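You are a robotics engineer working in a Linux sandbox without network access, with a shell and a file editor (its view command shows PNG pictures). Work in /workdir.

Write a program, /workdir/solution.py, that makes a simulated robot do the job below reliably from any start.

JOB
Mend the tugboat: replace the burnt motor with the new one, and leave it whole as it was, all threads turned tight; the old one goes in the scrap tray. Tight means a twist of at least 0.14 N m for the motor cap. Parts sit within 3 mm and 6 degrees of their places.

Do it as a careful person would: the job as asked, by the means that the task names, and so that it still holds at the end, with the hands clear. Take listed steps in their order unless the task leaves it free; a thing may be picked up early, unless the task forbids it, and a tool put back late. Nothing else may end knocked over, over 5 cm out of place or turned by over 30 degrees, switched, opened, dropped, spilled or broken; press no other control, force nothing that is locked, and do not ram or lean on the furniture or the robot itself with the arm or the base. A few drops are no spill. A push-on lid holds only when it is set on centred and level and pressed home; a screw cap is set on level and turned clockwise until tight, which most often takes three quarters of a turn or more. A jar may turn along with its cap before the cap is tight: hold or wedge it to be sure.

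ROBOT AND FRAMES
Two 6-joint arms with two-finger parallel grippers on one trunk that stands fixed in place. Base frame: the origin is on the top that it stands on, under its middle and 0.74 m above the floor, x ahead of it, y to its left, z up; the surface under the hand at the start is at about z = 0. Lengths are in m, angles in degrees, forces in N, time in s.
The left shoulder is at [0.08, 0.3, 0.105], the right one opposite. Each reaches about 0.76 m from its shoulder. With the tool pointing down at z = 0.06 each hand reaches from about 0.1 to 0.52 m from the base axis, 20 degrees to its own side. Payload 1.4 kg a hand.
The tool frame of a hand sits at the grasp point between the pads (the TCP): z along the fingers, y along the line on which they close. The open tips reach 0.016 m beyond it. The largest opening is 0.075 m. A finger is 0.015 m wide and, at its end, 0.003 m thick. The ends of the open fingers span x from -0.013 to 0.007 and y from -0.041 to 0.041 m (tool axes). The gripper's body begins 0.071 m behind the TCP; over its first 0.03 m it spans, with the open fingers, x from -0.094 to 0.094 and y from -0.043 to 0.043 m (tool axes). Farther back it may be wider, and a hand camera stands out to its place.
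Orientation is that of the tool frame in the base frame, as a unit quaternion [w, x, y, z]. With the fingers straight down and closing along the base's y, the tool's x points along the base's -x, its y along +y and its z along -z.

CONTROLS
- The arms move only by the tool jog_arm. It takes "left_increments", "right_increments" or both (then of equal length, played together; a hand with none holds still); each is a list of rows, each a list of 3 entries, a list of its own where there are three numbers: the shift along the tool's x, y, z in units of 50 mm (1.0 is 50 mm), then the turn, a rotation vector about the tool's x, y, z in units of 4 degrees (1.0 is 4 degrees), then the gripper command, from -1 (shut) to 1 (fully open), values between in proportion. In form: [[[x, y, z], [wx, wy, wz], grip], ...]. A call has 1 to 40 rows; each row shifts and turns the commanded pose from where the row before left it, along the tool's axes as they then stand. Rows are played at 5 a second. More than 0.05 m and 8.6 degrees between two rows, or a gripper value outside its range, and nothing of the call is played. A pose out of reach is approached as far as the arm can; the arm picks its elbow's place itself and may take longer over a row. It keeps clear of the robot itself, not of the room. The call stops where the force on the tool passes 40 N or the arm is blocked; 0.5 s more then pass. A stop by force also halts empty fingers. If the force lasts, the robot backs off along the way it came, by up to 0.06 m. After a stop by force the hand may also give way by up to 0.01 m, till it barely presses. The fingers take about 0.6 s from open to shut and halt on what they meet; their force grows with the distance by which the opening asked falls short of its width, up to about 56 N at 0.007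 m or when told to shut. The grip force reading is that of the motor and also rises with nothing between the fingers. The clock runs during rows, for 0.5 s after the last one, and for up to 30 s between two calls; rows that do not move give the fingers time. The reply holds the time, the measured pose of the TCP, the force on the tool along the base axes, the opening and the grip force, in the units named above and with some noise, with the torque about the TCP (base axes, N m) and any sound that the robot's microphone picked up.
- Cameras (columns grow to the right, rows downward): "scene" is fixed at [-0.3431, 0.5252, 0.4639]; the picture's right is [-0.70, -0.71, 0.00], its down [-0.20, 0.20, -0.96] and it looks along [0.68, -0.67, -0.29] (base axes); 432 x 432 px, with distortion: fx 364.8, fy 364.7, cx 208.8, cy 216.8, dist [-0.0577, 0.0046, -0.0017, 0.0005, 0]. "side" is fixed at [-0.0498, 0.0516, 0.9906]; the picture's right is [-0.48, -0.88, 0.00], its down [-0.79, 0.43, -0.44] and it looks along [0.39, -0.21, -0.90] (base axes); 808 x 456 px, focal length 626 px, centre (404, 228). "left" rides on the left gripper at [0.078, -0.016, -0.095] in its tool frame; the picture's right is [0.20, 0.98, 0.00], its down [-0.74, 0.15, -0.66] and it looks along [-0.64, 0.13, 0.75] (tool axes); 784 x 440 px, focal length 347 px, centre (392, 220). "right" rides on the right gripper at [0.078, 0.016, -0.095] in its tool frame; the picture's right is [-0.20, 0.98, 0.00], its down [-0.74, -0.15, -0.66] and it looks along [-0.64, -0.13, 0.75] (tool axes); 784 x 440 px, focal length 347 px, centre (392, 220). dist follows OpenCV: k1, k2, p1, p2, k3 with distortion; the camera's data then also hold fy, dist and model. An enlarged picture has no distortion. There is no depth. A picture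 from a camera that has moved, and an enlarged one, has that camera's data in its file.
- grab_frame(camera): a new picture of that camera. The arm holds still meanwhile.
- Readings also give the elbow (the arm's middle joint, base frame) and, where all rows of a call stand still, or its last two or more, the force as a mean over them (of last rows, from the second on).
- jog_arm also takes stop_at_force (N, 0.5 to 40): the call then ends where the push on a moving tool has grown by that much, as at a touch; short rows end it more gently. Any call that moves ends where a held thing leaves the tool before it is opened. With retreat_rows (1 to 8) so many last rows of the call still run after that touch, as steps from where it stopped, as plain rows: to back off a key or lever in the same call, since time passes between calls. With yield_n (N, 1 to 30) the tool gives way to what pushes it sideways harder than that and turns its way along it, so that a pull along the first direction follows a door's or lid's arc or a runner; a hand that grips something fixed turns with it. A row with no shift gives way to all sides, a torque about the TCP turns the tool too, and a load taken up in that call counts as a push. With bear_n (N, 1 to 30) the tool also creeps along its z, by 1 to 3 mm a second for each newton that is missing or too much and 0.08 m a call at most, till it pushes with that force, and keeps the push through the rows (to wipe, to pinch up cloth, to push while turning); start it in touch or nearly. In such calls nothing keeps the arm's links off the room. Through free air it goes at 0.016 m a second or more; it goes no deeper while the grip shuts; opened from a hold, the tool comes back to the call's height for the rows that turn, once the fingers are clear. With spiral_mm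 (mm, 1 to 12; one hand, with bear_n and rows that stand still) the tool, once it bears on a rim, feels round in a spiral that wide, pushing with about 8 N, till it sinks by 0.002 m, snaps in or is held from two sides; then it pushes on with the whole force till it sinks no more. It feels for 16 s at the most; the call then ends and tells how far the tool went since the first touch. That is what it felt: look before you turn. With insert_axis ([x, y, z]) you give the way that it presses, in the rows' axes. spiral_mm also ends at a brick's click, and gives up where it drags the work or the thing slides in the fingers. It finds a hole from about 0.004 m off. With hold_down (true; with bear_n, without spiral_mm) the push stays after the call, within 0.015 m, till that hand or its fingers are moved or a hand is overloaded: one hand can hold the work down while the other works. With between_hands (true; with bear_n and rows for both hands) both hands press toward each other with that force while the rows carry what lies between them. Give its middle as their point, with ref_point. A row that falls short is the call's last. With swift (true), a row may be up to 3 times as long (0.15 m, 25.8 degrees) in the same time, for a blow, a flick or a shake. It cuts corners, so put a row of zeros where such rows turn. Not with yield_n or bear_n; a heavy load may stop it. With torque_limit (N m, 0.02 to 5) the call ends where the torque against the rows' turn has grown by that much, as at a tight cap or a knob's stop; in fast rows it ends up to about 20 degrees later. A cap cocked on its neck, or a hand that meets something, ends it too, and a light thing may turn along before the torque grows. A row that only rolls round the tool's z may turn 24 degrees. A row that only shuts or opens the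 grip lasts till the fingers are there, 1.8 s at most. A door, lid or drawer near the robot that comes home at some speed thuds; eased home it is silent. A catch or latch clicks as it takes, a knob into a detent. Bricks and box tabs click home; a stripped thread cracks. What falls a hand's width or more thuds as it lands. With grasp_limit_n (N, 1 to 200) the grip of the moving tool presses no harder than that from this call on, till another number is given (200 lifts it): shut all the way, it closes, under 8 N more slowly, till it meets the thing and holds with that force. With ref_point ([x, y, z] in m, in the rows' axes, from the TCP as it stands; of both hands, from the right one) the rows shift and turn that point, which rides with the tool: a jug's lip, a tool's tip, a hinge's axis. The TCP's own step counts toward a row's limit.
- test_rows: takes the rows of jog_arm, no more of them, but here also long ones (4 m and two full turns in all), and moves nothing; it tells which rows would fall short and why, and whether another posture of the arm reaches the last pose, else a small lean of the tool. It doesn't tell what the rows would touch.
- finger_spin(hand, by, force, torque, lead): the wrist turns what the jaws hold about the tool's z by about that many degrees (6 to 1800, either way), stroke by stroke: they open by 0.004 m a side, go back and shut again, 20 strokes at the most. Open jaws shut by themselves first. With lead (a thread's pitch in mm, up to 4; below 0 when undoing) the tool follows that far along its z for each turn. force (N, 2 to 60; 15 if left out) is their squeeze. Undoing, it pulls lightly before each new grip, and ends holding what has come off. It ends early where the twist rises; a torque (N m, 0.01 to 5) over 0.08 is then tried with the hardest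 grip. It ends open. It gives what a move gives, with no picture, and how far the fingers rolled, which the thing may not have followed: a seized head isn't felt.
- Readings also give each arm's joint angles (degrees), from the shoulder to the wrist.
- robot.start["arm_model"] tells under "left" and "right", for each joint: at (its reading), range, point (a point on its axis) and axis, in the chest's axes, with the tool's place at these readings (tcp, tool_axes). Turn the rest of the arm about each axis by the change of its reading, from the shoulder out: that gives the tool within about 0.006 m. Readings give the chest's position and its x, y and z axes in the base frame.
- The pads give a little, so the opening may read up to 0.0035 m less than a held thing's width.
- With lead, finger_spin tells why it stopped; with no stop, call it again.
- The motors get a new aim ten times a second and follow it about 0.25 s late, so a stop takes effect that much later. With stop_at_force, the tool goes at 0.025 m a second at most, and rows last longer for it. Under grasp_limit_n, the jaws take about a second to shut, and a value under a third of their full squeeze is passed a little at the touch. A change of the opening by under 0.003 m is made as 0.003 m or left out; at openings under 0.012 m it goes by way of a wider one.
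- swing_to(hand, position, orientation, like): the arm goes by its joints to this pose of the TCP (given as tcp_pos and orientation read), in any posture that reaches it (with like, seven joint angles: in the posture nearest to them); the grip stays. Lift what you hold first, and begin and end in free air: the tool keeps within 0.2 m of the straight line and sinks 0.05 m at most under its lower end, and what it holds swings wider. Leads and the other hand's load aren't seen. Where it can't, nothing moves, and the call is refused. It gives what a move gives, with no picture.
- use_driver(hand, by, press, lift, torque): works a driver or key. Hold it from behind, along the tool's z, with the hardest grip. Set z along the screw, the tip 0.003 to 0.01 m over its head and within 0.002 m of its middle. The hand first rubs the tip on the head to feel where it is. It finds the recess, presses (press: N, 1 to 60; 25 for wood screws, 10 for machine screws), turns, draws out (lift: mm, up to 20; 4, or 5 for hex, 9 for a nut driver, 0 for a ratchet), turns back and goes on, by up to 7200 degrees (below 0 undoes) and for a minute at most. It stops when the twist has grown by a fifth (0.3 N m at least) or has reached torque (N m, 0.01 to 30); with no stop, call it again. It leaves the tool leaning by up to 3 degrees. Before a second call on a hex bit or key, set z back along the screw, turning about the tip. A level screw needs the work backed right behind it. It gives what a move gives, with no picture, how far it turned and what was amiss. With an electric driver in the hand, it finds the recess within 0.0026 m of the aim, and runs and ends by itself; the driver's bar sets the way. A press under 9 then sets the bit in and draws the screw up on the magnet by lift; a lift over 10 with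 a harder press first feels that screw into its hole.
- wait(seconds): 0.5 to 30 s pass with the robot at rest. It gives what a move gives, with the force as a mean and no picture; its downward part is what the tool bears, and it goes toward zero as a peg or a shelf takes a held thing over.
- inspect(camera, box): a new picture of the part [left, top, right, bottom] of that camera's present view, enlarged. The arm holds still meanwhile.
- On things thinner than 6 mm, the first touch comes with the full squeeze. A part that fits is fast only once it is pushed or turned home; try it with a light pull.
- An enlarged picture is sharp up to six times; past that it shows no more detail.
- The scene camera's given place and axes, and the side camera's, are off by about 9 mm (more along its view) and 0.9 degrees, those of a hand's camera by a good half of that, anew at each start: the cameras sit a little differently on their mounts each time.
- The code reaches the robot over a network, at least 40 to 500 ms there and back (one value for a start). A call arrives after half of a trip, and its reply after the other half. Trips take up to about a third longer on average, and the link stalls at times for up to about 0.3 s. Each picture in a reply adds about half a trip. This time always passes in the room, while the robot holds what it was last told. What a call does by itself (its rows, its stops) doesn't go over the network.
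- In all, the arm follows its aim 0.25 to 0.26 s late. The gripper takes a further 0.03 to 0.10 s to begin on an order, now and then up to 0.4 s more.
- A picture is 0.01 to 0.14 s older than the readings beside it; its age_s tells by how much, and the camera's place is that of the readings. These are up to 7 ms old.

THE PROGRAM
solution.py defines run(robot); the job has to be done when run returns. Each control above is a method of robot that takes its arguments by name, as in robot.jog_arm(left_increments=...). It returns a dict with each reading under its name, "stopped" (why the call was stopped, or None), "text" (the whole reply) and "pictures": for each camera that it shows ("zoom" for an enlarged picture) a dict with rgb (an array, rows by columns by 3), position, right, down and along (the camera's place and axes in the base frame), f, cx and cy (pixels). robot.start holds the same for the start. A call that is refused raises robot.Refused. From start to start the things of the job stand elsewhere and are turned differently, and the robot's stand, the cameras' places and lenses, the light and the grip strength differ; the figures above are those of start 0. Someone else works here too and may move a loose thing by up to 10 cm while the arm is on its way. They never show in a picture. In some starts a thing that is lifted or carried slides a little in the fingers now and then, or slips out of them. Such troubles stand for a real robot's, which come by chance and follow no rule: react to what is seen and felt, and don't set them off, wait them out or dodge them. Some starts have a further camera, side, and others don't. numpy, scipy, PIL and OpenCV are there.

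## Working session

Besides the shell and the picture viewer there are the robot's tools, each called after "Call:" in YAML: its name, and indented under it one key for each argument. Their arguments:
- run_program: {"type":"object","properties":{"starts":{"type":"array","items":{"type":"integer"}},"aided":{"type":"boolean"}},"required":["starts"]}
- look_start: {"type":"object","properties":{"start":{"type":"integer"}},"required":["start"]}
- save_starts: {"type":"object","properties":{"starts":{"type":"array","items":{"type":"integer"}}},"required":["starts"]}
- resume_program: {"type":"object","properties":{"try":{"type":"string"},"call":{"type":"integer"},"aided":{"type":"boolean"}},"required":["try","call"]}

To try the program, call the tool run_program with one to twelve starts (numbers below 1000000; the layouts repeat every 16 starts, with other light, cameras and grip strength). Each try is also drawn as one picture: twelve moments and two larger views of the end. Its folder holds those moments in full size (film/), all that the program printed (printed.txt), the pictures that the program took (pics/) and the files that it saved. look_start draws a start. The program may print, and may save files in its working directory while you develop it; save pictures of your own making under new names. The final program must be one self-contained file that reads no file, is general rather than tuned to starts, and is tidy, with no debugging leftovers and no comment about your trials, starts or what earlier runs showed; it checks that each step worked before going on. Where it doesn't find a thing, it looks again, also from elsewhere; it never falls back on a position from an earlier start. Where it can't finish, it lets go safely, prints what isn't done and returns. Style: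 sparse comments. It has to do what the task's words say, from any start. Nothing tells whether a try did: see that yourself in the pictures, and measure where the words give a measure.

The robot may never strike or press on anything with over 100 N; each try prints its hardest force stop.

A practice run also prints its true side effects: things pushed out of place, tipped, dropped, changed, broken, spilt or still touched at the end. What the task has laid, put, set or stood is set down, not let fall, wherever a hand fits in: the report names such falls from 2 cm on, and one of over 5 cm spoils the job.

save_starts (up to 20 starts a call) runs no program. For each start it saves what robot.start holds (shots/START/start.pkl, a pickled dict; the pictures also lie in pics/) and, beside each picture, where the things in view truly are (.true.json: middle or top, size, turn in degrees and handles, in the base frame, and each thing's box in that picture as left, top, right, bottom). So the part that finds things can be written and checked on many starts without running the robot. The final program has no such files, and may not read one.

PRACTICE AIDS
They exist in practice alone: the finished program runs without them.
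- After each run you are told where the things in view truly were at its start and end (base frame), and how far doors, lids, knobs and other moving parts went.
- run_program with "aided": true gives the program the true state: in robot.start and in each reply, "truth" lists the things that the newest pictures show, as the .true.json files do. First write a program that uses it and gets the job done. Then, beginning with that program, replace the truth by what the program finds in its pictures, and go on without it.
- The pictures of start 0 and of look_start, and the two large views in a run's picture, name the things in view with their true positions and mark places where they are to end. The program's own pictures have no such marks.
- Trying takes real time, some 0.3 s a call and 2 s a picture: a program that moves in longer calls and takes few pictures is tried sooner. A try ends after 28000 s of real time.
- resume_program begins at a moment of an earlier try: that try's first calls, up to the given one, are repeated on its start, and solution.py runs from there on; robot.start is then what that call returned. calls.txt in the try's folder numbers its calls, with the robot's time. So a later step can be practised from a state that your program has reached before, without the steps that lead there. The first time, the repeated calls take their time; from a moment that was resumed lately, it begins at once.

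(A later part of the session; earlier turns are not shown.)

Call:
run_program:
  starts: [232,233,234,235,236,237,238,239,240,241,242,243]

```text
start 232: the program ran to its end; ended at 828 s after 424 calls; force stops 0; side effects: none; picture: runs/075_start232/film.png
truly, at the start (base frame, m): new motor middle [0.082, 0.009, 0.018], turned 37.0 degrees; boat cabin middle [0.247, 0.04, 0.08], turned -90.0 degrees; scrap tray top [0.177, -0.145, 0.004], turned -90.0 degrees; push pin middle [0.307, 0.431, 0.017], turned -90.0 degrees; link stand middle [0.287, 0.458, 0.009], turned -90.0 degrees; drive motor middle [0.194, 0.43, 0.008], turned -94.0 degrees; scrap tray middle [0.177, -0.145, 0.011], turned -90.0 degrees; leaflet middle [0.485, -0.009, 0.133], turned -87.0 degrees; drive motor middle [0.194, 0.49, 0.008], turned -84.0 degrees; motor stand middle [0.127, 0.2, 0.006], turned -90.0 degrees; drive cover middle [0.117, 0.39, 0.006], turned -87.0 degrees; leaflet middle [0.481, 0.63, 0.133], turned -90.0 degrees; drive cover middle [0.117, 0.48, 0.006], turned -94.0 degrees
truly, at the end (base frame, m): new motor middle [0.247, 0.04, 0.063], turned -177.0 degrees; motor cap middle [0.247, 0.04, 0.071], turned 66.0 degrees; boat cabin middle [0.247, 0.04, 0.08], turned -90.0 degrees; burnt motor middle [0.175, -0.146, 0.022], turned -90.0 degrees; scrap tray top [0.177, -0.145, 0.004], turned -90.0 degrees; drive motor middle [0.193, 0.43, 0.008], turned -93.0 degrees; drive cover middle [0.117, 0.39, 0.006], turned -87.0 degrees; motor stand middle [0.127, 0.2, 0.006], turned -90.0 degrees; link stand middle [0.287, 0.458, 0.009], turned -90.0 degrees; scrap tray middle [0.177, -0.145, 0.011], turned -90.0 degrees; drive motor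 middle [0.194, 0.49, 0.008], turned -84.0 degrees; drive cover middle [0.117, 0.48, 0.006], turned -94.0 degrees; leaflet middle [0.485, -0.009, 0.133], turned -87.0 degrees; leaflet middle [0.481, 0.63, 0.133], turned -90.0 degrees
Trying again: the new motor is not where it was.
Trying again: the new motor slipped out of the fingers.
The tugboat is mended.

start 233: the program ran to its end; ended at 743 s after 390 calls; force stops 0; side effects: none; picture: runs/075_start233/film.png
truly, at the start (base frame, m): new motor middle [0.278, 0.133, 0.018], turned 121.0 degrees; boat cabin middle [0.347, 0.04, 0.08], turned -90.0 degrees; scrap tray top [0.277, -0.145, 0.004], turned -90.0 degrees; push pin middle [0.407, 0.431, 0.017], turned -90.0 degrees; drive link middle [0.374, 0.432, 0.017], turned -90.0 degrees; link stand middle [0.387, 0.458, 0.009], turned -90.0 degrees; push pin middle [0.407, 0.485, 0.017], turned -90.0 degrees; drive link middle [0.374, 0.486, 0.017], turned -90.0 degrees; motor stand middle [0.227, 0.2, 0.006], turned -90.0 degrees; scrap tray middle [0.277, -0.145, 0.011], turned -90.0 degrees; drive motor middle [0.294, 0.49, 0.008], turned -84.0 degrees; leaflet middle [0.554, 0.078, 0.133], turned -90.0 degrees; drive cover middle [0.217, 0.48, 0.006], turned -94.0 degrees; leaflet middle [0.581, 0.63, 0.133], turned -90.0 degrees
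truly, at the end (base frame, m): new motor middle [0.347, 0.04, 0.063], turned 135.0 degrees; motor cap middle [0.347, 0.04, 0.071], turned -52.0 degrees; boat cabin middle [0.347, 0.04, 0.08], turned -89.0 degrees; scrap tray top [0.277, -0.146, 0.004], turned -90.0 degrees; motor stand middle [0.227, 0.2, 0.006], turned -90.0 degrees; scrap tray middle [0.277, -0.146, 0.011], turned -90.0 degrees; drive cover middle [0.217, 0.48, 0.006], turned -94.0 degrees; drive motor middle [0.294, 0.49, 0.008], turned -84.0 degrees; drive link middle [0.374, 0.486, 0.017], turned -90.0 degrees; link stand middle [0.387, 0.458, 0.009], turned -90.0 degrees; push pin middle [0.407, 0.485, 0.017], turned -90.0 degrees; leaflet middle [0.554, 0.078, 0.133], turned -90.0 degrees
Trying again: the cabin is not where it was.
The tugboat is mended.

start 234: the program ran to its end; ended at 737 s after 410 calls; force stops 0; side effects: none; picture: runs/075_start234/film.png
truly, at the start (base frame, m): new motor middle [0.355, 0.186, 0.012], turned 174.0 degrees; boat cabin middle [0.347, 0.04, 0.08], turned -90.0 degrees; scrap tray top [0.277, -0.145, 0.004], turned -90.0 degrees; push pin middle [0.407, 0.431, 0.017], turned -90.0 degrees; drive link middle [0.374, 0.432, 0.017], turned -90.0 degrees; link stand middle [0.387, 0.458, 0.009], turned -90.0 degrees; leaflet middle [0.53, 0.133, 0.133], turned -90.0 degrees; drive motor middle [0.294, 0.43, 0.008], turned -94.0 degrees; push pin middle [0.407, 0.485, 0.017], turned -90.0 degrees; drive link middle [0.374, 0.486, 0.017], turned -90.0 degrees; scrap tray middle [0.277, -0.145, 0.011], turned -90.0 degrees; motor stand middle [0.227, 0.2, 0.006], turned -90.0 degrees; drive cover middle [0.217, 0.39,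 0.006], turned -87.0 degrees; drive motor middle [0.294, 0.49, 0.008], turned -84.0 degrees; drive cover middle [0.217, 0.48, 0.006], turned -94.0 degrees; leaflet middle [0.581, 0.63, 0.133], turned -90.0 degrees
truly, at the end (base frame, m): new motor middle [0.347, 0.04, 0.063], turned 95.0 degrees; motor cap middle [0.347, 0.04, 0.071], turned -52.0 degrees; boat cabin middle [0.347, 0.04, 0.08], turned -91.0 degrees; burnt motor middle [0.281, -0.143, 0.022], turned -150.0 degrees; scrap tray top [0.277, -0.145, 0.004], turned -90.0 degrees; drive cover middle [0.217, 0.39, 0.006], turned -87.0 degrees; motor stand middle [0.227, 0.2, 0.006], turned -90.0 degrees; drive motor middle [0.294, 0.43, 0.008], turned -94.0 degrees; scrap tray middle [0.277, -0.145, 0.011], turned -90.0 degrees; drive cover middle [0.217, 0.48, 0.006], turned -94.0 degrees; drive link middle [0.374, 0.432, 0.017], turned -90.0 degrees; drive motor middle [0.294, 0.49, 0.008], turned -84.0 degrees; push pin middle [0.407, 0.431, 0.017], turned -90.0 degrees; link stand middle [0.387, 0.458, 0.009], turned -90.0 degrees; leaflet middle [0.53, 0.133, 0.133], turned -90.0 degrees
Trying again: the cabin is not where it was.
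The tugboat is mended.

start 235: the program ran to its end; ended at 970 s after 520 calls; force stops 0; side effects: none; picture: runs/075_start235/film.png
truly, at the start (base frame, m): new motor middle [0.375, 0.164, 0.018], turned -129.0 degrees; boat cabin middle [0.397, -0.01, 0.08], turned -90.0 degrees; scrap tray top [0.327, -0.195, 0.004], turned -90.0 degrees; drive link middle [0.424, 0.382, 0.017], turned -90.0 degrees; push pin middle [0.457, 0.381, 0.017], turned -90.0 degrees; drive motor middle [0.344, 0.38, 0.008], turned -94.0 degrees; link stand middle [0.437, 0.408, 0.009], turned -90.0 degrees; scrap tray middle [0.327, -0.195, 0.011], turned -90.0 degrees; drive link middle [0.424, 0.436, 0.017], turned -90.0 degrees; drive cover middle [0.267, 0.34, 0.006], turned -87.0 degrees; push pin middle [0.457, 0.435, 0.017], turned -90.0 degrees; drive motor middle [0.344, 0.44, 0.008], turned -84.0 degrees; motor stand middle [0.277, 0.15, 0.006], turned -90.0 degrees; leaflet middle [0.602, -0.085, 0.133], turned -91.0 degrees; leaflet middle [0.631, 0.58, 0.133], turned -90.0 degrees
truly, at the end (base frame, m): new motor middle [0.397, -0.01, 0.063], turned -126.0 degrees; motor cap middle [0.397, -0.01, 0.071], turned -126.0 degrees; boat cabin middle [0.397, -0.01, 0.08], turned -90.0 degrees; burnt motor middle [0.334, -0.196, 0.022], turned -135.0 degrees; scrap tray top [0.33, -0.194, 0.004], turned -90.0 degrees; drive cover middle [0.267, 0.34, 0.006], turned -87.0 degrees; scrap tray middle [0.33, -0.194, 0.011], turned -90.0 degrees; drive motor middle [0.344, 0.38, 0.008], turned -94.0 degrees; motor stand middle [0.277, 0.15, 0.006], turned -90.0 degrees; drive link middle [0.424, 0.382, 0.017], turned -90.0 degrees; link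 stand middle [0.437, 0.408, 0.009], turned -90.0 degrees; leaflet middle [0.602, -0.085, 0.133], turned -91.0 degrees
The tugboat is mended.

start 236: the program ran to its end; ended at 740 s after 368 calls; force stops 0; side effects: none; picture: runs/075_start236/film.png
truly, at the start (base frame, m): new motor middle [0.215, 0.01, 0.018], turned 7.0 degrees; boat cabin middle [0.397, 0.09, 0.08], turned -90.0 degrees; scrap tray top [0.327, -0.095, 0.004], turned -90.0 degrees; motor stand middle [0.277, 0.25, 0.006], turned -90.0 degrees; drive link middle [0.424, 0.482, 0.017], turned -90.0 degrees; push pin middle [0.457, 0.481, 0.017], turned -90.0 degrees; drive motor middle [0.344, 0.48, 0.008], turned -94.0 degrees; drive cover middle [0.267, 0.44, 0.006], turned -87.0 degrees; scrap tray middle [0.327, -0.095, 0.011], turned -90.0 degrees; link stand middle [0.437, 0.508, 0.009], turned -90.0 degrees; drive link middle [0.424, 0.536, 0.017], turned -90.0 degrees; push pin middle [0.457, 0.535, 0.017], turned -90.0 degrees; drive cover middle [0.267, 0.53, 0.006], turned -94.0 degrees; leaflet middle [0.596, 0.045, 0.133], turned -95.0 degrees; leaflet middle [0.631, 0.68, 0.133], turned -90.0 degrees
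truly, at the end (base frame, m): new motor middle [0.397, 0.09, 0.063], turned -37.0 degrees; motor cap middle [0.397, 0.09, 0.071], turned -9.0 degrees; boat cabin middle [0.397, 0.09, 0.08], turned -90.0 degrees; burnt motor middle [0.332, -0.094, 0.022], turned -150.0 degrees; scrap tray top [0.327, -0.095, 0.004], turned -90.0 degrees; motor stand middle [0.277, 0.25, 0.006], turned -90.0 degrees; drive cover middle [0.267, 0.44, 0.006], turned -87.0 degrees; drive cover middle [0.267, 0.53, 0.006], turned -94.0 degrees; scrap tray middle [0.327, -0.095, 0.011], turned -90.0 degrees
The tugboat is mended.

start 237: the program ran to its end; ended at 833 s after 424 calls; force stops 0; side effects: none; picture: runs/075_start237/film.png
truly, at the start (base frame, m): new motor middle [0.301, 0.113, 0.012], turned 92.0 degrees; boat cabin middle [0.397, 0.09, 0.08], turned -90.0 degrees; scrap tray top [0.327, -0.095, 0.004], turned -90.0 degrees; motor stand middle [0.277, 0.25, 0.006], turned -90.0 degrees; drive link middle [0.424, 0.482, 0.017], turned -90.0 degrees; push pin middle [0.457, 0.481, 0.017], turned -90.0 degrees; drive motor middle [0.344, 0.48, 0.008], turned -94.0 degrees; drive cover middle [0.267, 0.44, 0.006], turned -87.0 degrees; leaflet middle [0.607, 0.167, 0.133], turned -94.0 degrees; scrap tray middle [0.327, -0.095, 0.011], turned -90.0 degrees; link stand middle [0.437, 0.508, 0.009], turned -90.0 degrees; drive link middle [0.424, 0.536, 0.017], turned -90.0 degrees; push pin middle [0.457, 0.535, 0.017], turned -90.0 degrees; drive motor middle [0.344, 0.54, 0.008], turned -84.0 degrees; drive cover middle [0.267, 0.53, 0.006], turned -94.0 degrees; leaflet middle [0.631, 0.68, 0.133], turned -90.0 degrees
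truly, at the end (base frame, m): new motor middle [0.397, 0.09, 0.063], turned -47.0 degrees; motor cap middle [0.397, 0.09, 0.071], turned -113.0 degrees; boat cabin middle [0.397, 0.09, 0.08], turned -90.0 degrees; burnt motor middle [0.334, -0.093, 0.022], turned -149.0 degrees; scrap tray top [0.327, -0.095, 0.004], turned -90.0 degrees; motor stand middle [0.277, 0.25, 0.006], turned -90.0 degrees; drive cover middle [0.267, 0.44, 0.006], turned -87.0 degrees; drive motor middle [0.344, 0.48, 0.008], turned -94.0 degrees; scrap tray middle [0.327, -0.095, 0.011], turned -90.0 degrees; drive cover middle [0.267, 0.53, 0.006], turned -94.0 degrees; drive link middle [0.424, 0.482, 0.017], turned -90.0 degrees; drive motor middle [0.344, 0.54, 0.008], turned -84.0 degrees; push pin middle [0.457, 0.481, 0.017], turned -90.0 degrees; link stand middle [0.437, 0.508, 0.009], turned -90.0 degrees; drive link middle [0.424, 0.536, 0.017], turned -90.0 degrees; push pin middle [0.457, 0.535, 0.017], turned -90.0 degrees
Trying again: a pose is out of reach.
Trying again: the new motor slipped out of the fingers.
The tugboat is mended.

start 238: the program ran to its end; ended at 685 s after 416 calls; force stops 0; side effects: none; picture: runs/075_start238/film.png
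truly, at the start (base frame, m): new motor middle [0.211, -0.148, 0.012], turned 101.0 degrees; boat cabin middle [0.297, -0.11, 0.08], turned -90.0 degrees; scrap tray top [0.227, -0.295, 0.004], turned -90.0 degrees; push pin middle [0.357, 0.281, 0.017], turned -90.0 degrees; push pin middle [0.357, 0.335, 0.017], turned -90.0 degrees; drive link middle [0.324, 0.282, 0.017], turned -90.0 degrees; link stand middle [0.337, 0.308, 0.009], turned -90.0 degrees; drive link middle [0.324, 0.336, 0.017], turned -90.0 degrees; drive motor middle [0.244, 0.28, 0.008], turned -94.0 degrees; drive motor middle [0.244, 0.34, 0.008], turned -84.0 degrees; leaflet middle [0.511, -0.12, 0.133], turned -88.0 degrees; scrap tray middle [0.227, -0.295, 0.011], turned -90.0 degrees; leaflet middle [0.531, 0.48, 0.133], turned -90.0 degrees; drive cover middle [0.167, 0.33, 0.006], turned -94.0 degrees; drive cover middle [0.167, 0.24, 0.006], turned -87.0 degrees; motor stand middle [0.177, 0.05, 0.006], turned -90.0 degrees
truly, at the end (base frame, m): new motor middle [0.297, -0.11, 0.063], turned -71.0 degrees; motor cap middle [0.297, -0.11, 0.071], turned -53.0 degrees; boat cabin middle [0.297, -0.11, 0.08], turned -90.0 degrees; scrap tray top [0.227, -0.295, 0.004], turned -90.0 degrees; drive motor middle [0.244, 0.28, 0.008], turned -94.0 degrees; drive motor middle [0.244, 0.34, 0.008], turned -84.0 degrees; scrap tray middle [0.227, -0.295, 0.011], turned -90.0 degrees; drive cover middle [0.167, 0.33, 0.006], turned -94.0 degrees; drive cover middle [0.167, 0.24, 0.006], turned -87.0 degrees; drive link middle [0.324, 0.282, 0.017], turned -90.0 degrees; drive link middle [0.324, 0.336, 0.017], turned -90.0 degrees; push pin middle [0.357, 0.281, 0.017], turned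 -90.0 degrees; link stand middle [0.337, 0.308, 0.009], turned -90.0 degrees; push pin middle [0.357, 0.335, 0.017], turned -90.0 degrees; motor stand middle [0.177, 0.05, 0.006], turned -90.0 degrees; leaflet middle [0.511, -0.12, 0.133], turned -88.0 degrees
The tugboat is mended.

start 239: the program ran to its end; ended at 689 s after 407 calls; force stops 0; side effects: none; picture: runs/075_start239/film.png
truly, at the start (base frame, m): new motor middle [0.281, 0.055, 0.018], turned -50.0 degrees; boat cabin middle [0.397, 0.09, 0.08], turned -90.0 degrees; scrap tray top [0.327, -0.095, 0.004], turned -90.0 degrees; motor stand middle [0.277, 0.25, 0.006], turned -90.0 degrees; drive link middle [0.424, 0.482, 0.017], turned -90.0 degrees; push pin middle [0.457, 0.481, 0.017], turned -90.0 degrees; drive motor middle [0.344, 0.48, 0.008], turned -94.0 degrees; drive cover middle [0.267, 0.44, 0.006], turned -87.0 degrees; scrap tray middle [0.327, -0.095, 0.011], turned -90.0 degrees; link stand middle [0.437, 0.508, 0.009], turned -90.0 degrees; drive link middle [0.424, 0.536, 0.017], turned -90.0 degrees; push pin middle [0.457, 0.535, 0.017], turned -90.0 degrees; drive motor middle [0.344, 0.54, 0.008], turned -84.0 degrees; drive cover middle [0.267, 0.53, 0.006], turned -94.0 degrees; leaflet middle [0.615, -0.048, 0.133], turned -91.0 degrees; leaflet middle [0.631, 0.68, 0.133], turned -90.0 degrees
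truly, at the end (base frame, m): new motor middle [0.397, 0.09, 0.063], turned -78.0 degrees; boat cabin middle [0.397, 0.09, 0.08], turned -90.0 degrees; burnt motor middle [0.333, -0.096, 0.022], turned -149.0 degrees; scrap tray top [0.327, -0.095, 0.004], turned -90.0 degrees; motor stand middle [0.277, 0.25, 0.006], turned -90.0 degrees; drive cover middle [0.267, 0.44, 0.006], turned -87.0 degrees; drive motor middle [0.344, 0.48, 0.008], turned -94.0 degrees; scrap tray middle [0.327, -0.095, 0.011], turned -90.0 degrees; drive cover middle [0.267, 0.53, 0.006], turned -94.0 degrees; drive link middle [0.424, 0.482, 0.017], turned -90.0 degrees; drive motor middle [0.344, 0.54, 0.008], turned -84.0 degrees; push pin middle [0.457, 0.481, 0.017], turned -90.0 degrees; link stand middle [0.437, 0.508, 0.009], turned -90.0 degrees; drive link middle [0.424, 0.536, 0.017], turned -90.0 degrees; push pin middle [0.457, 0.535, 0.017], turned -90.0 degrees
Trying again: the cabin is not where it was.
Trying again: no grasp was found for the cabin.
The tugboat is mended.

start 240: the program ran to its end; ended at 815 s after 410 calls; force stops 0; side effects: none; picture: runs/075_start240/film.png
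truly, at the start (base frame, m): new motor middle [0.337, 0.005, 0.012], turned -49.0 degrees; boat cabin middle [0.297, -0.16, 0.08], turned -90.0 degrees; scrap tray top [0.227, -0.345, 0.004], turned -90.0 degrees; push pin middle [0.357, 0.285, 0.017], turned -90.0 degrees; push pin middle [0.357, 0.231, 0.017], turned -90.0 degrees; drive link middle [0.324, 0.286, 0.017], turned -90.0 degrees; link stand middle [0.337, 0.258, 0.009], turned -90.0 degrees; drive link middle [0.324, 0.232, 0.017], turned -90.0 degrees; leaflet middle [0.507, -0.14, 0.133], turned -86.0 degrees; leaflet middle [0.531, 0.43, 0.133], turned -90.0 degrees; drive motor middle [0.244, 0.29, 0.008], turned -84.0 degrees; scrap tray middle [0.227, -0.345, 0.011], turned -90.0 degrees; drive cover middle [0.167, 0.28, 0.006], turned -94.0 degrees; drive cover middle [0.167, 0.19, 0.006], turned -87.0 degrees; motor stand middle [0.177, 0.0, 0.006], turned -90.0 degrees
truly, at the end (base frame, m): new motor middle [0.297, -0.16, 0.063], turned 157.0 degrees; motor cap middle [0.297, -0.16, 0.071], turned -20.0 degrees; boat cabin middle [0.297, -0.16, 0.08], turned -90.0 degrees; burnt motor middle [0.227, -0.345, 0.022], turned -90.0 degrees; scrap tray top [0.227, -0.345, 0.004], turned -90.0 degrees; drive motor middle [0.244, 0.29, 0.008], turned -84.0 degrees; drive cover middle [0.167, 0.28, 0.006], turned -94.0 degrees; scrap tray middle [0.227, -0.345, 0.011], turned -90.0 degrees; drive motor middle [0.244, 0.23, 0.008], turned -94.0 degrees; drive link middle [0.324, 0.286, 0.017], turned -90.0 degrees; drive link middle [0.324, 0.232, 0.017], turned -90.0 degrees; drive cover middle [0.167, 0.19, 0.006], turned -87.0 degrees; link stand middle [0.337, 0.258, 0.009], turned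 -90.0 degrees; push pin middle [0.357, 0.231, 0.017], turned -90.0 degrees; leaflet middle [0.507, -0.14, 0.133], turned -86.0 degrees; leaflet middle [0.531, 0.43, 0.133], turned -90.0 degrees
Trying again: the new motor is not where it was.
Trying again: the boat could not be made out.
The tugboat is mended.

start 241: the program ran to its end; ended at 781 s after 456 calls; force stops 0; side effects: none; picture: runs/075_start241/film.png
truly, at the start (base frame, m): new motor middle [0.138, -0.001, 0.012], turned -52.0 degrees; boat cabin middle [0.297, -0.11, 0.08], turned -90.0 degrees; scrap tray top [0.194, -0.107, 0.004], turned 93.0 degrees; push pin middle [0.357, 0.281, 0.017], turned -90.0 degrees; push pin middle [0.357, 0.335, 0.017], turned -90.0 degrees; drive link middle [0.324, 0.282, 0.017], turned -90.0 degrees; link stand middle [0.337, 0.308, 0.009], turned -90.0 degrees; drive link middle [0.324, 0.336, 0.017], turned -90.0 degrees; drive motor middle [0.244, 0.28, 0.008], turned -94.0 degrees; drive motor middle [0.244, 0.34, 0.008], turned -84.0 degrees; leaflet middle [0.531, 0.48, 0.133], turned -90.0 degrees; drive cover middle [0.167, 0.33, 0.006], turned -94.0 degrees; drive cover middle [0.167, 0.24, 0.006], turned -87.0 degrees; scrap tray middle [0.194, -0.107, 0.011], turned 93.0 degrees; leaflet middle [0.516, -0.015, 0.133], turned -92.0 degrees; motor stand middle [0.177, 0.05, 0.006], turned -90.0 degrees
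truly, at the end (base frame, m): new motor middle [0.297, -0.11, 0.063], turned 35.0 degrees; motor cap middle [0.297, -0.11, 0.071], turned -40.0 degrees; boat cabin middle [0.297, -0.11, 0.08], turned -90.0 degrees; burnt motor middle [0.196, -0.1, 0.022], turned -26.0 degrees; scrap tray top [0.194, -0.106, 0.004], turned 93.0 degrees; drive motor middle [0.244, 0.28, 0.008], turned -94.0 degrees; drive motor middle [0.244, 0.34, 0.008], turned -84.0 degrees; drive cover middle [0.167, 0.33, 0.006], turned -94.0 degrees; drive cover middle [0.167, 0.24, 0.006], turned -87.0 degrees; drive link middle [0.324, 0.282, 0.017], turned -90.0 degrees; drive link middle [0.324, 0.336, 0.017], turned -90.0 degrees; push pin middle [0.357, 0.281, 0.017], turned -90.0 degrees; link stand middle [0.337, 0.308, 0.009], turned -90.0 degrees; push pin middle [0.357, 0.335, 0.017], turned -90.0 degrees; scrap tray middle [0.194, -0.106, 0.011], turned 93.0 degrees; motor stand middle [0.177, 0.05, 0.006], turned -90.0 degrees
Trying again: the cap is not where it was.
The tugboat is mended.

start 242: the program ran to its end; ended at 711 s after 341 calls; force stops 0; side effects: none; picture: runs/075_start242/film.png
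truly, at the start (base frame, m): new motor middle [0.073, 0.104, 0.018], turned 86.0 degrees; boat cabin middle [0.217, 0.132, 0.08], turned -45.0 degrees; scrap tray top [0.298, -0.048, 0.004], turned -45.0 degrees; leaflet middle [0.394, 0.236, 0.133], turned -57.0 degrees; scrap tray middle [0.298, -0.048, 0.011], turned -45.0 degrees; motor stand middle [0.019, 0.161, 0.006], turned -45.0 degrees
truly, at the end (base frame, m): new motor middle [0.004, 0.109, 0.012], turned -90.0 degrees; motor cap middle [0.36, 0.045, 0.015], turned -50.0 degrees; boat cabin middle [0.183, -0.013, 0.036], turned -45.0 degrees; burnt motor middle [0.298, -0.05, 0.022], turned -89.0 degrees; scrap tray top [0.298, -0.048, 0.004], turned -45.0 degrees; motor stand middle [0.019, 0.16, 0.006], turned -45.0 degrees; leaflet middle [0.394, 0.236, 0.133], turned -57.0 degrees; drive cover middle [-0.123, 0.287, 0.006], turned -42.0 degrees; drive motor middle [-0.096, 0.371, 0.008], turned -49.0 degrees; drive cover middle [-0.186, 0.351, 0.006], turned -49.0 degrees; push pin middle [-0.017, 0.451, 0.017], turned -45.0 degrees; drive link middle [-0.041, 0.428, 0.017], turned -45.0 degrees; drive motor middle [-0.138, 0.413, 0.008], turned -39.0 degrees; link stand middle [-0.05, 0.456, 0.009], turned -45.0 degrees; push pin middle [-0.055, 0.489, 0.017], turned -45.0 degrees; drive link middle [-0.079, 0.467, 0.017], turned -45.0 degrees
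Trying again: the new motor slipped out of the fingers.
Trying again: the hand would meet the robot.
Trying again: no clear way was found.
Trying again: a pose is out of reach.
Trying again: no clear way was found.
Trying again: no clear way was found.
Trying again: no clear way was found.
Trying again: a pose is out of reach.
Trying again: a pose is out of reach.
Trying again: a pose is out of reach.
Trying again: a pose is out of reach.
Trying again: no clear way was found.
Trying again: no clear way was found.
Trying again: a pose is out of reach.
Trying again: no clear way was found.
Trying again: a pose is out of reach.
Trying again: no clear way was found.
Stopped: the new motor gave too much trouble. Not done: put the new motor in; screw the cap on tight; put the cabin back.
The hands could not be taken away: no clear way was found.

start 243: the program ran to its end; ended at 764 s after 474 calls; force stops 0; side effects: none; picture: runs/075_start243/film.png
truly, at the start (base frame, m): new motor middle [0.328, 0.027, 0.018], turned -168.0 degrees; boat cabin middle [0.397, 0.09, 0.08], turned -90.0 degrees; scrap tray top [0.327, -0.095, 0.004], turned -90.0 degrees; motor stand middle [0.277, 0.25, 0.006], turned -90.0 degrees; drive link middle [0.424, 0.482, 0.017], turned -90.0 degrees; push pin middle [0.457, 0.481, 0.017], turned -90.0 degrees; drive motor middle [0.344, 0.48, 0.008], turned -94.0 degrees; drive cover middle [0.267, 0.44, 0.006], turned -87.0 degrees; scrap tray middle [0.327, -0.095, 0.011], turned -90.0 degrees; link stand middle [0.437, 0.508, 0.009], turned -90.0 degrees; drive link middle [0.424, 0.536, 0.017], turned -90.0 degrees; push pin middle [0.457, 0.535, 0.017], turned -90.0 degrees; drive motor middle [0.344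, 0.54, 0.008], turned -84.0 degrees; drive cover middle [0.267, 0.53, 0.006], turned -94.0 degrees; leaflet middle [0.599, 0.0, 0.133], turned -92.0 degrees; leaflet middle [0.631, 0.68, 0.133], turned -90.0 degrees
truly, at the end (base frame, m): new motor middle [0.397, 0.09, 0.063], turned -166.0 degrees; motor cap middle [0.397, 0.09, 0.071], turned 58.0 degrees; boat cabin middle [0.397, 0.09, 0.08], turned -90.0 degrees; burnt motor middle [0.333, -0.092, 0.022], turned -149.0 degrees; scrap tray top [0.327, -0.095, 0.004], turned -90.0 degrees; motor stand middle [0.277, 0.25, 0.006], turned -90.0 degrees; drive cover middle [0.267, 0.44, 0.006], turned -87.0 degrees; drive motor middle [0.344, 0.48, 0.008], turned -94.0 degrees; scrap tray middle [0.327, -0.095, 0.011], turned -90.0 degrees; drive cover middle [0.267, 0.53, 0.006], turned -94.0 degrees; drive link middle [0.424, 0.482, 0.017], turned -90.0 degrees; drive motor middle [0.344, 0.54, 0.008], turned -84.0 degrees; link stand middle [0.437, 0.508, 0.009], turned -90.0 degrees
Trying again: the cap is not where it was.
The tugboat is mended.
```

View /workdir/runs/075_start242/film.png

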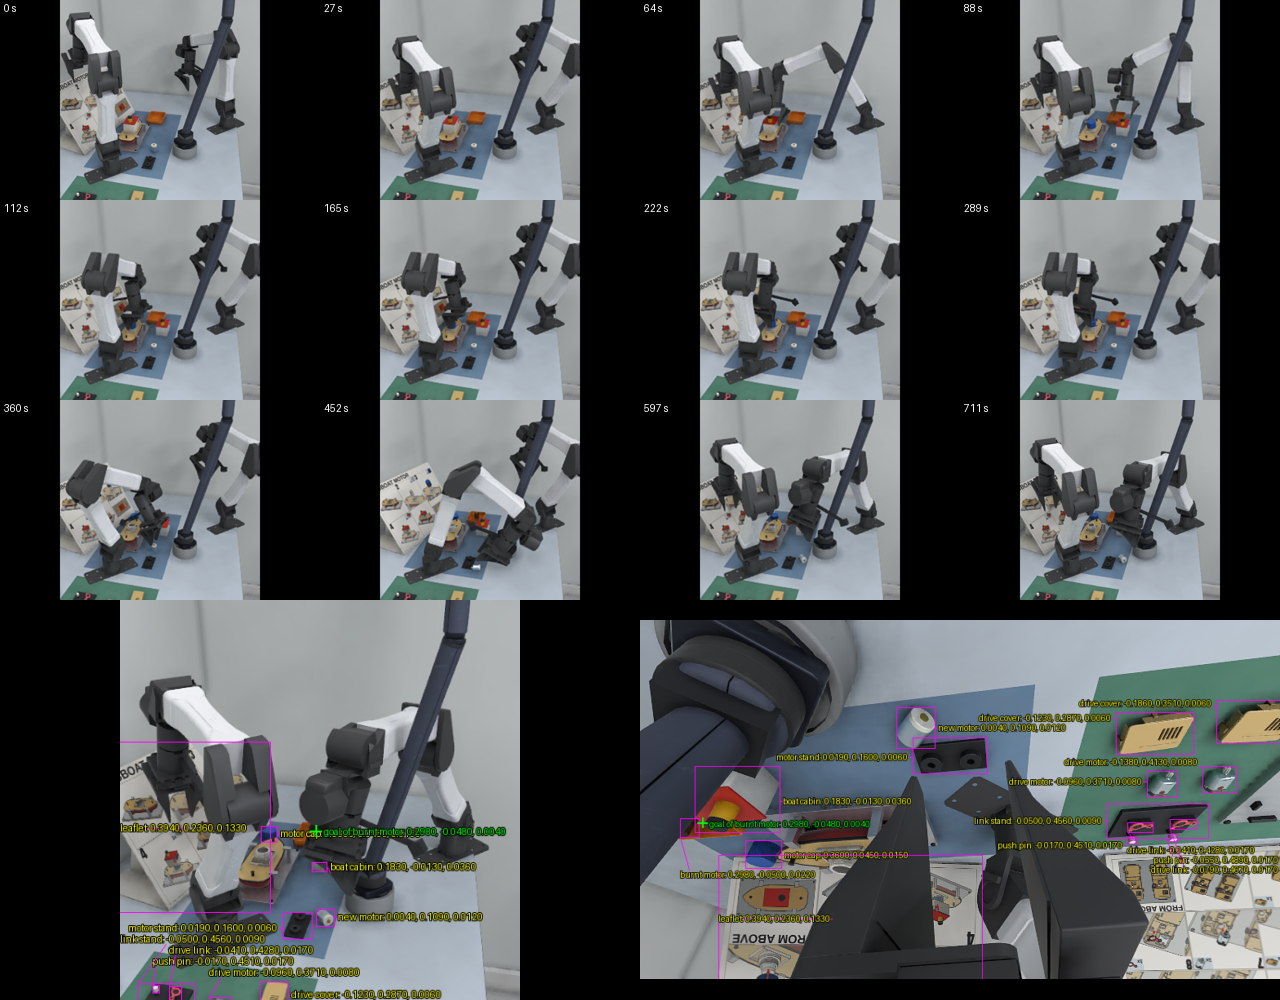

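```bash
cd /workdir; cat src/g_plan.py; sed -n 1,200p src/h_job.py
```

```text
# Planning

def off_segment(P, a, b):
    d = np.subtract(b, a)
    along = np.clip(((P - a) * d).sum(-1, keepdims=True) / (d * d).sum(-1, keepdims=True), 0, 1)
    return norm(P - a - along * d, axis=-1)


def joint_line(a, b):
    """Joint angles from a to b, one for each row."""
    return np.linspace(a, b, int(np.max(abs(b - a) / [3, 3, 4, 6, 7, 8])) + 2)[1:]


class Planner(Sight):
    """Chooses arms, grasps, places and ways that keep clear of everything known."""
    PARK = np.array([0, -30, 105, 82, 90, 0])

    def __init__(self, robot):
        super().__init__(robot)
        self.busy, self.dice = None, np.random.default_rng(0)

    def gaps(self, arm, q, width, *but):
        """Room round each ball of the hand and each corner of its load, in each posture."""
        balls = hand_balls(width, arm.eye)
        balls[:, 3] += 0.0005 + 0.03 * norm(balls[:, :3], axis=1)
        if arm.load and arm.load not in but:
            balls = np.r_[balls, np.pad(apply(arm.load.local, arm.load.corners), ((0, 0), (0, 1)))]
        bones = arm.chain.bones(q)[:, :, None]
        P = np.concatenate([apply(arm.fk(q), balls[:, :3]), bones[:, 2]], 1)
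        other = self.arms[arm is self.arms[0]]
        idle = other.posture(self.PARK) if other is self.busy else other.q
        limbs = [other.chain.base, *other.chain.bones(idle), other.fk(idle)[:3, 3]]
        rods = TRUNK + [(arm.chain.base, bones[:, 0], 0.045), (bones[:, 0], bones[:, 1], 0.04)]
        guarded = GUARDED + [(a, b, 0.095) for a, b in zip(limbs, limbs[1:])]
        room = P[..., 2]
        for a, b, radius in rods:
            room = np.minimum(room, off_segment(P, a, b) - radius)
        for solid, T in self.bodies(arm.load, *but):
            normals, offsets = solid.placed(T)
            room = np.minimum(room, np.max([P @ n + d for n, d in zip(normals, offsets)], 0))
        radii = np.r_[balls[:, 3], 0.05]
        guard = np.min([off_segment(P, a, b) - radius for a, b, radius in guarded], 0) - radii
        return np.minimum(room - radii, np.maximum(guard, 0.1 * guard))

    def costs(self, arm, part, poses, grasps):
        """How awkward each grasp is for each pose of a part; infinite where it cannot be done."""
        G = poses[:, None] @ grasps
        cost, ok = np.full(G.shape[:2], np.inf), abs(G[..., 2, 1]) < 0.12
        q = arm.ik(shift(z=np.array([0, part.rise]))[:, None] @ G[ok])
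        room = arm.chain.room(q).min(0)
        ok[ok], q, room = room > 2.5, q[:, room > 2.5], room[room > 2.5]
        gaps = np.minimum(*[self.gaps(arm, at, part.opening, part) for at in q])
        awkward = 6 / room + np.maximum(55 - q[0, :, 2], 0) / 25 + np.maximum(abs(q[0, :, 0]) - 50, 0) / 15 + 1 + G[ok][:, 2, 2]
        awkward += sum(3 * np.exp(-(norm(q[0] - at, axis=-1) / 25) ** 2) for at in arm.barred)
        tight = 0.25 * np.exp(-gaps / 0.007).sum(-1) + 4000 * np.maximum(-gaps.min(-1), 0)
        cost[ok] = np.where(gaps.min(-1) > -0.002, awkward + tight, np.inf)
        return cost + part.drawbacks(grasps, arm.eye)

    def ease(self, arm, part, poses):
        """Like costs, for the best of the poses that look alike."""
        cost = self.costs(arm, part, part.alike(poses), part.grasps)
        return cost.reshape(len(poses), -1, len(part.grasps)).min(1)

    def spots(self, part, rests, count):
        """Resting poses on bare mat, away from the well and the other things, the best first."""
        places, room = self.chart.spots()
        places = apply(self.boat.T, places) * [1, 1, 0]
        others = [t for t in self.things if t is not part and t.local is not None and t.on is None]
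        worth = sum(np.minimum(norm(places - t.place * [1, 1, 0], axis=1), 0.16 if t in (self.boat, self.new) else 0.12)
                    for t in others)
        for thing in others:
            room = np.minimum(room, thing.clearance(places))
        room = room - norm(part.corners[:, :2], axis=1).max()
        worth = (worth + 4 * np.minimum(room, 0.02)) * (room > 0.003)
        chosen = []
        for i in np.argsort(-worth):
            if worth[i] > 0 and len(chosen) < count and all(norm(places[i] - places[j]) > 0.04 for j in chosen):
                chosen.append(i)
        if not chosen:
            raise Trouble(f'there is no room for the {part.name}')
        poses = (pose(p=places[chosen])[:, None] @ rests).reshape(-1, 4, 4)
        return poses, np.repeat(25 * (worth.max() - worth[chosen]), len(rests))

    def choose(self, part, targets, extra):
        """The arm and tool pose, if any, that take a part to one of the targets most easily. If none can at once,
        the part first goes to a place from which another grasp can; that place is then the target."""
        arms = [arm for arm in self.arms if arm.sightings]
        here = part.alike(part.T[None])
        take = np.array([self.costs(arm, part, here, part.grasps) + 0.3 * (arm is not self.busy) for arm in arms])
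        give = np.array([(self.ease(arm, part, targets) + extra[:, None]).min(0, initial=np.inf) for arm in arms])
        total = take + give[:, None]
        if total.min() > 7:
            stops, detour = self.spots(part, part.rests, 10)
            ease = np.array([self.ease(arm, part, stops) for arm in arms])
            detour = detour + (ease + give[:, None]).min((0, 2)) + 3 + 3 * (stops[:, 2, 2] > 0.5)
            relay = take + (ease + detour[:, None]).min(1, initial=np.inf)[:, None]
            if relay.min() < total.min():
                total, targets, extra = relay, stops, detour
        if total.min() == np.inf:
            return None
        a, spin, grasp = np.unravel_index(total.argmin(), total.shape)
        note('choose', part.name, arms[a].side, spin, grasp, round(total.min(), 1), round(take[a, spin, grasp], 1), len(targets))
        return arms[a], here[spin] @ part.grasps[grasp], targets, extra

    def target(self, arm, targets, extra):
        """The pose, among the targets, in which the held part is set down most easily."""
        part = arm.load
        poses, grasp = part.alike(targets), inv(part.local)
        cost = self.costs(arm, part, poses, grasp[None])[:, 0] + np.repeat(extra, len(poses) // len(targets))
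        cost += np.nan_to_num(abs(arm.ik(poses @ grasp) - arm.q).max(-1)) / 150
        note('target', part.name, round(cost.min(), 1), poses[cost.argmin(), :3, 3] * 1e3)
        return poses[cost.argmin()] if cost.min() < np.inf else None

    def stroke(self):
        """The arm, grasp and run of angles that turn the cap most easily."""
        angles, best = np.arange(0, 720, 5), (np.inf,)
        for arm in [arm for arm in self.arms if arm.sightings]:
            cost = self.costs(arm, self.cap, self.boat.T @ pose(rz(angles[:72])) @ Cap.seat, self.cap.grasps[:7])
            for grasp, column in zip(self.cap.grasps, np.tile(cost.T, 2)):
                for n in range(5, 41):
                    means = np.lib.stride_tricks.sliding_window_view(column, n).mean(1)
                    i = means.argmin()
                    total = means[i] + 120 / n + 0.3 * (arm is not self.busy)
                    if total < best[0]:
                        best = total, arm, grasp, angles[i:i + n]
        if best[0] == np.inf:
            raise Trouble('the cap is out of reach')
        note('stroke', round(best[0], 1), best[1].side, np.degrees(np.arcsin(-best[2][0, 2])).round(), best[3][[0, -1]])
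        return best[1:]

    def lookout(self, arm, place):
        """How poorly the best of many high postures shows a place, and that posture."""
        q = arm.posture(self.dice.uniform([-25, -40, 70, 50, 40, -115], [50, 10, 115, 90, 140, 115], (8000, 6)))
        camera = arm.fk(q) @ arm.eye
        P, ray = apply(inv(camera), place), place - camera[:, :3, 3]
        off = norm(P[:, :2] / np.maximum(P[:, 2:], 0.01) - [0, -0.27], axis=1) + abs(q - arm.q).max(1) / 1000
        off += 0.3 * norm(ray[:, :2], axis=1) / abs(ray[:, 2]) + np.maximum(0.3 + ray[:, 2], 0) * 3
        best = np.argsort(off + 9 * (arm.chain.room(q) < 3))[:100]
        off = off[best] + 9 * (self.gaps(arm, q[best], arm.width).min(-1) < 0.03)
        return off.min(), q[best[off.argmin()]]

    def route(self, arm, goal, strays=0):
        """Joint angles that lead to the goal, by way of raised or folded postures where need be."""
        nodes = [arm.q, goal]
        for q in nodes[:2] + [(arm.q + goal) / 2]:
            near = [q + np.r_[0, k * (self.PARK - q)[1:4], 0, 0] for k in (0.3, 0.6, 1)]
            near += [q - [0, lift, 0, 0, 0, 0] for lift in (6, 13, 25) if q[1] - lift > -50]
            near += [*arm.ik(shift(z=[0.03, 0.07]) @ arm.fk(q))]
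            near += [*self.dice.normal(q - [0, 8, 0, 0, 0, 0], [10, 10, 10, 20, 20, 25], (strays, 6))]
            nodes += [at for at in near if arm.chain.room(at) > 2 and self.gaps(arm, at[None], arm.width).min() > 0.008]
        floor = min(self.gaps(arm, np.array(nodes[:2]), arm.width).min() - 0.002, 0.004)
        cost = np.zeros((len(nodes),) * 2)
        for i, j in zip(*np.triu_indices(len(nodes), 1)):
            gaps = self.gaps(arm, joint_line(nodes[i], nodes[j]), arm.width).min(-1)
            cost[i, j] = (gaps.min() > floor) * (2 + (1 + 12 * np.maximum(1 - gaps / 0.03, 0) ** 2).sum())
            if j == 1 and gaps.min() > 0.025:
                break
        towards, i, path = shortest_path(cost, directed=False, indices=1, return_predecessors=True)[1], 0, []
        if towards[0] < 0 and strays:
            raise Mishap('no clear way was found')
        if towards[0] < 0:
            return self.route(arm, goal, 12)
        while i != 1:
            path, i = path + list(joint_line(nodes[i], nodes[towards[i]])), towards[i]
        return path


# Moving and finding

class Worker(Planner):
    """Moves the arms, finds things, and takes and sets down parts."""
    ROUND_BOAT = [(0, -0.12, 0), (0.18, -0.05, 0), (-0.18, -0.05, 0), (0, 0.07, 0), (0.15, -0.24, 0), (-0.15, -0.24, 0),
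                  (0.3, 0, 0), (-0.3, 0, 0)]

    def go(self, arm, goal):
        if self.busy not in (None, arm):
            self.go(self.busy, self.busy.posture(self.PARK))
        self.busy = arm
        if arm.chain.room(goal) < 0:
            raise Mishap('a pose is out of reach')
        arm.follow(self.route(arm, goal))

    def scan(self, arm, q):
        """Looks from a high posture for the boat, the free mat and whatever is missing."""
        try:
            self.go(arm, q)
        except Mishap as mishap:
            return print(f'A look was left out: {mishap}.')
        view = self.picture(arm)
        if arm.glimpses:
            view = self.calibrate(arm, view)
        if arm.glimpses:
            return
        first = self.boat.local is None
        if (self.search(arm, view, self.boat) if first else self.see(arm, self.boat, view=view)) and not arm.load:
            for part in (self.old, self.cap, self.cabin) * first:
                part.put(self.boat.T @ part.seat, self.boat)
            self.fixtures = []
            self.chart.add(self.blocked(view, arm), inv(arm.camera) @ self.boat.T)
            self.place_fixtures()
        for thing in self.things:
            if thing.local is None and arm.sightings and not self.search(arm, view, thing):
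                if thing.last is not None and norm((thing.last - self.boat.place)[:2]) < 0.06:
                    self.search_seat(arm, thing)

    def survey(self):
        for arm in self.arms:
            arm.glimpses.append(self.picture(arm).img)
            arm.follow(joint_line(arm.q, arm.posture(self.PARK)))
            arm.glimpses.append(self.picture(arm).img)
        for swivel in (6, 28, 45):
            for arm in self.arms:
                if arm.glimpses or self.boat.local is None:
                    self.scan(arm, arm.posture([swivel, -20, 104, 81, 46, 106]))
        if self.boat.local is None:
            raise Trouble('the boat was not found')
        for arm in self.arms[::-1] * 2:
            if arm.sightings < 2:
                self.look(self.boat.place * [1, 1, 0], [arm])
        for place in self.ROUND_BOAT[:3]:
            if not self.chart.shows(place):
                self.look(apply(self.boat.T, place))
        self.find(self.tray)
        self.find(self.new)
        self.clutter = self.chart.clutter(self.boat, [self.tray, self.new])
        self.place_fixtures()
        note('leaflet', self.fixtures[0][1][:2, 3] * 1e3, self.fixtures[0][0].v[[0, -1], 0])

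    def look(self, place, arms=None):
        """Scans from the best lookout of any hand that is free to go there."""
        arms = arms or ([self.busy] if self.busy.load else [arm for arm in self.arms if arm.sightings])
        views = [self.lookout(arm, place) for arm in arms]
        best = np.argmin([off + 0.1 * (arm is not self.busy) for arm, (off, _) in zip(arms, views)])
        note('look', place, arms[best].side, round(views[best][0], 2), views[best][1].round())
        if views[best][0] < 1:
            self.scan(arms[best], views[best][1])

    def find(self, thing):
        """Looks for a missing thing where it last was, then all round the boat."""
        places = ([] if thing.last is None else [thing.last * [1, 1, 0]]) + list(apply(self.boat.T, self.ROUND_BOAT))
        for place in places * 2:
            if thing.local is None:
                self.look(place)
        if thing.local is None:
            raise Trouble(f'the {thing.name} was not found')

    def watch(self, arm, thing, loose=0.003):
        """Looks at a thing from close by, and stops the step if it is not where it was."""
        before = thing.T
        if thing.on is not None and not (self.see(arm, self.boat) or self.see_boat_anew(arm)):
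            raise Mishap('the boat could not be made out')
        there = self.see(arm, thing, loose) if thing.on is None else self.measure(arm, thing)
        if not there and thing.on is not arm:
            thing.lose()
        if not there or thing.on is None and np.greater(gap(before, thing.T), (0.015, 12)).any():
            raise Mishap(f'the {thing.name} is not where it was')

    def check_room(self, arm, part, tool):
        if self.gaps(arm, arm.ik(tool)[None], part.opening, part).min() < -0.004:
            raise Mishap(f'the hand has no room at the {part.name}')

    def steer(self, arm, thing, tool, tolerance, tries):
        """Brings the tool to the pose tool(), which each look at the thing corrects; tells whether it got there."""
        for limit in tolerance * np.minimum(1.08 ** np.arange(tries), 2):
            self.check_room(arm, thing, tool())
            arm.land(tool())
            if gap(arm.T, tool())[0] > (0.005 if arm.force[2] > 7 else 0.016):
                raise Mishap('something is in the way')
            self.watch(arm, thing)
            miss = (tool() @ inv(arm.T) - np.eye(4)) @ np.r_[thing.place, 1]
            note('steer', thing.name, miss[:3] * 1e3, round(gap(arm.T, tool())[1], 1))
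            if norm(miss[:3] * [1, 1, 0.7]) < limit and gap(arm.T, tool())[1] < 1000 * limit + 0.5:
                return True
        return False

    def settle(self, arm, part, tool):
        if not self.steer(arm, part, tool, 0.0014, 16):
            raise Mishap(f'the fingers did not settle round the {part.name}')

    def reach(self, arm, part, grasp):
        """Brings the open fingers down round a part."""
        def tool(height):
            return lambda: shift(z=height) @ self.upright(part) @ grasp

        arm.fingers(part.opening)
        self.go(arm, arm.ik(tool(part.rise)()))
        self.watch(arm, part, 0.012)
        if self.tray.contains(part.place):
            self.see(arm, self.tray, 0.008)
        self.steer(arm, part, tool(part.rise - 0.012), 0.003, 3)
        self.settle(arm, part, tool(0))

    def upright(self, part):
        """A part's pose; over its seat, without the little lean and sinking that measuring it leaves."""
        if part.on is not self.boat or not part.straight:
            return part.T
        return self.boat.T @ shift(z=max(-part.height, 0)) @ pose(rz(heading(part.local[:3, 0])), part.local[:3, 3])

    def clasp(self, arm, part):
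        arm.fingers(0, part.force)
        note('clasp', part.name, arm.width, round(part.width(arm.T), 4))
        if not -0.006 < arm.width - part.width(arm.T) < 0.002:
            self.let_go(arm, part)
            raise Mishap(f'the fingers missed the {part.name}')

    def lift(self, arm, part, grasp):
        above = shift(z=part.rise) @ self.upright(part) @ grasp
        arm.load, part.on, part.local, part.retakes, self.boat.model = part, arm, inv(grasp), 0, self.boat.hull
        arm.line(above, 0.006, free=False)
        if abs(arm.T[2, 3] - above[2, 3]) > 0.015:
            self.let_go(arm, part, self.boat)
            raise Mishap(f'the {part.name} did not come up')

    def let_go(self, arm, part, on=None):
        """The arm stops pushing first, or the hand would jump as the fingers open."""
        if arm.load:
            arm.send([arm.q], 1)
            arm.load = None
            part.put(part.T, on)
        arm.fingers(part.opening)
        self.raise_hand(arm, part.rise)

    @staticmethod
    def raise_hand(arm, height):
        path = arm.ik(between(arm.T, shift(z=height) @ arm.T, 0.008)[1:])
        arm.follow(path[np.cumprod(arm.chain.room(path) > -1) > 0])

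    def set_down(self, arm, T, tray=None):
        """Lowers the held part until it bears on the table or the tray, and checks that it stays."""
        part = arm.load
        self.go(arm, arm.ik(shift(z=part.rise) @ T @ inv(part.local)))
        if tray:
            within = inv(tray.T) @ T
            self.watch(arm, tray, 0.012)
            T = tray.T @ within
        else:
            self.see(arm, self.boat)
        self.measure(arm, part)
        arm.line(shift(z=0.007) @ T @ inv(part.local))
        for depth in (0.005, 0.01, 0.015):
            arm.line(shift(z=-depth) @ T @ inv(part.local), 0.004, free=False)
            if part.T[2, 3] - T[2, 3] + depth > 0.0035:
                break
        note('set', part.name, untwist(T, part.T) * 1e3, arm.force)
        T = pose(T[:3, :3], [*part.T[:2, 3], T[2, 3]])
        self.let_go(arm, part)
        part.put(T)
        self.watch(arm, part, 0.005)


# The job

class Job(Worker):
    snapped = False

    def insert(self, arm, T):
        """Lowers the held part into its seat. Where it lands on the rim, the next try aims off by that much;
        where it catches in the mouth, it gets a straight push."""
        part, seat, trim = arm.load, inv(self.boat.T) @ T, np.zeros(2)

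        def tool(height, offset=(0, 0)):
            return lambda: self.boat.T @ shift(*offset, height) @ seat @ inv(part.local)

        self.go(arm, arm.ik(tool(part.rise)()))
        self.watch(arm, part)
```

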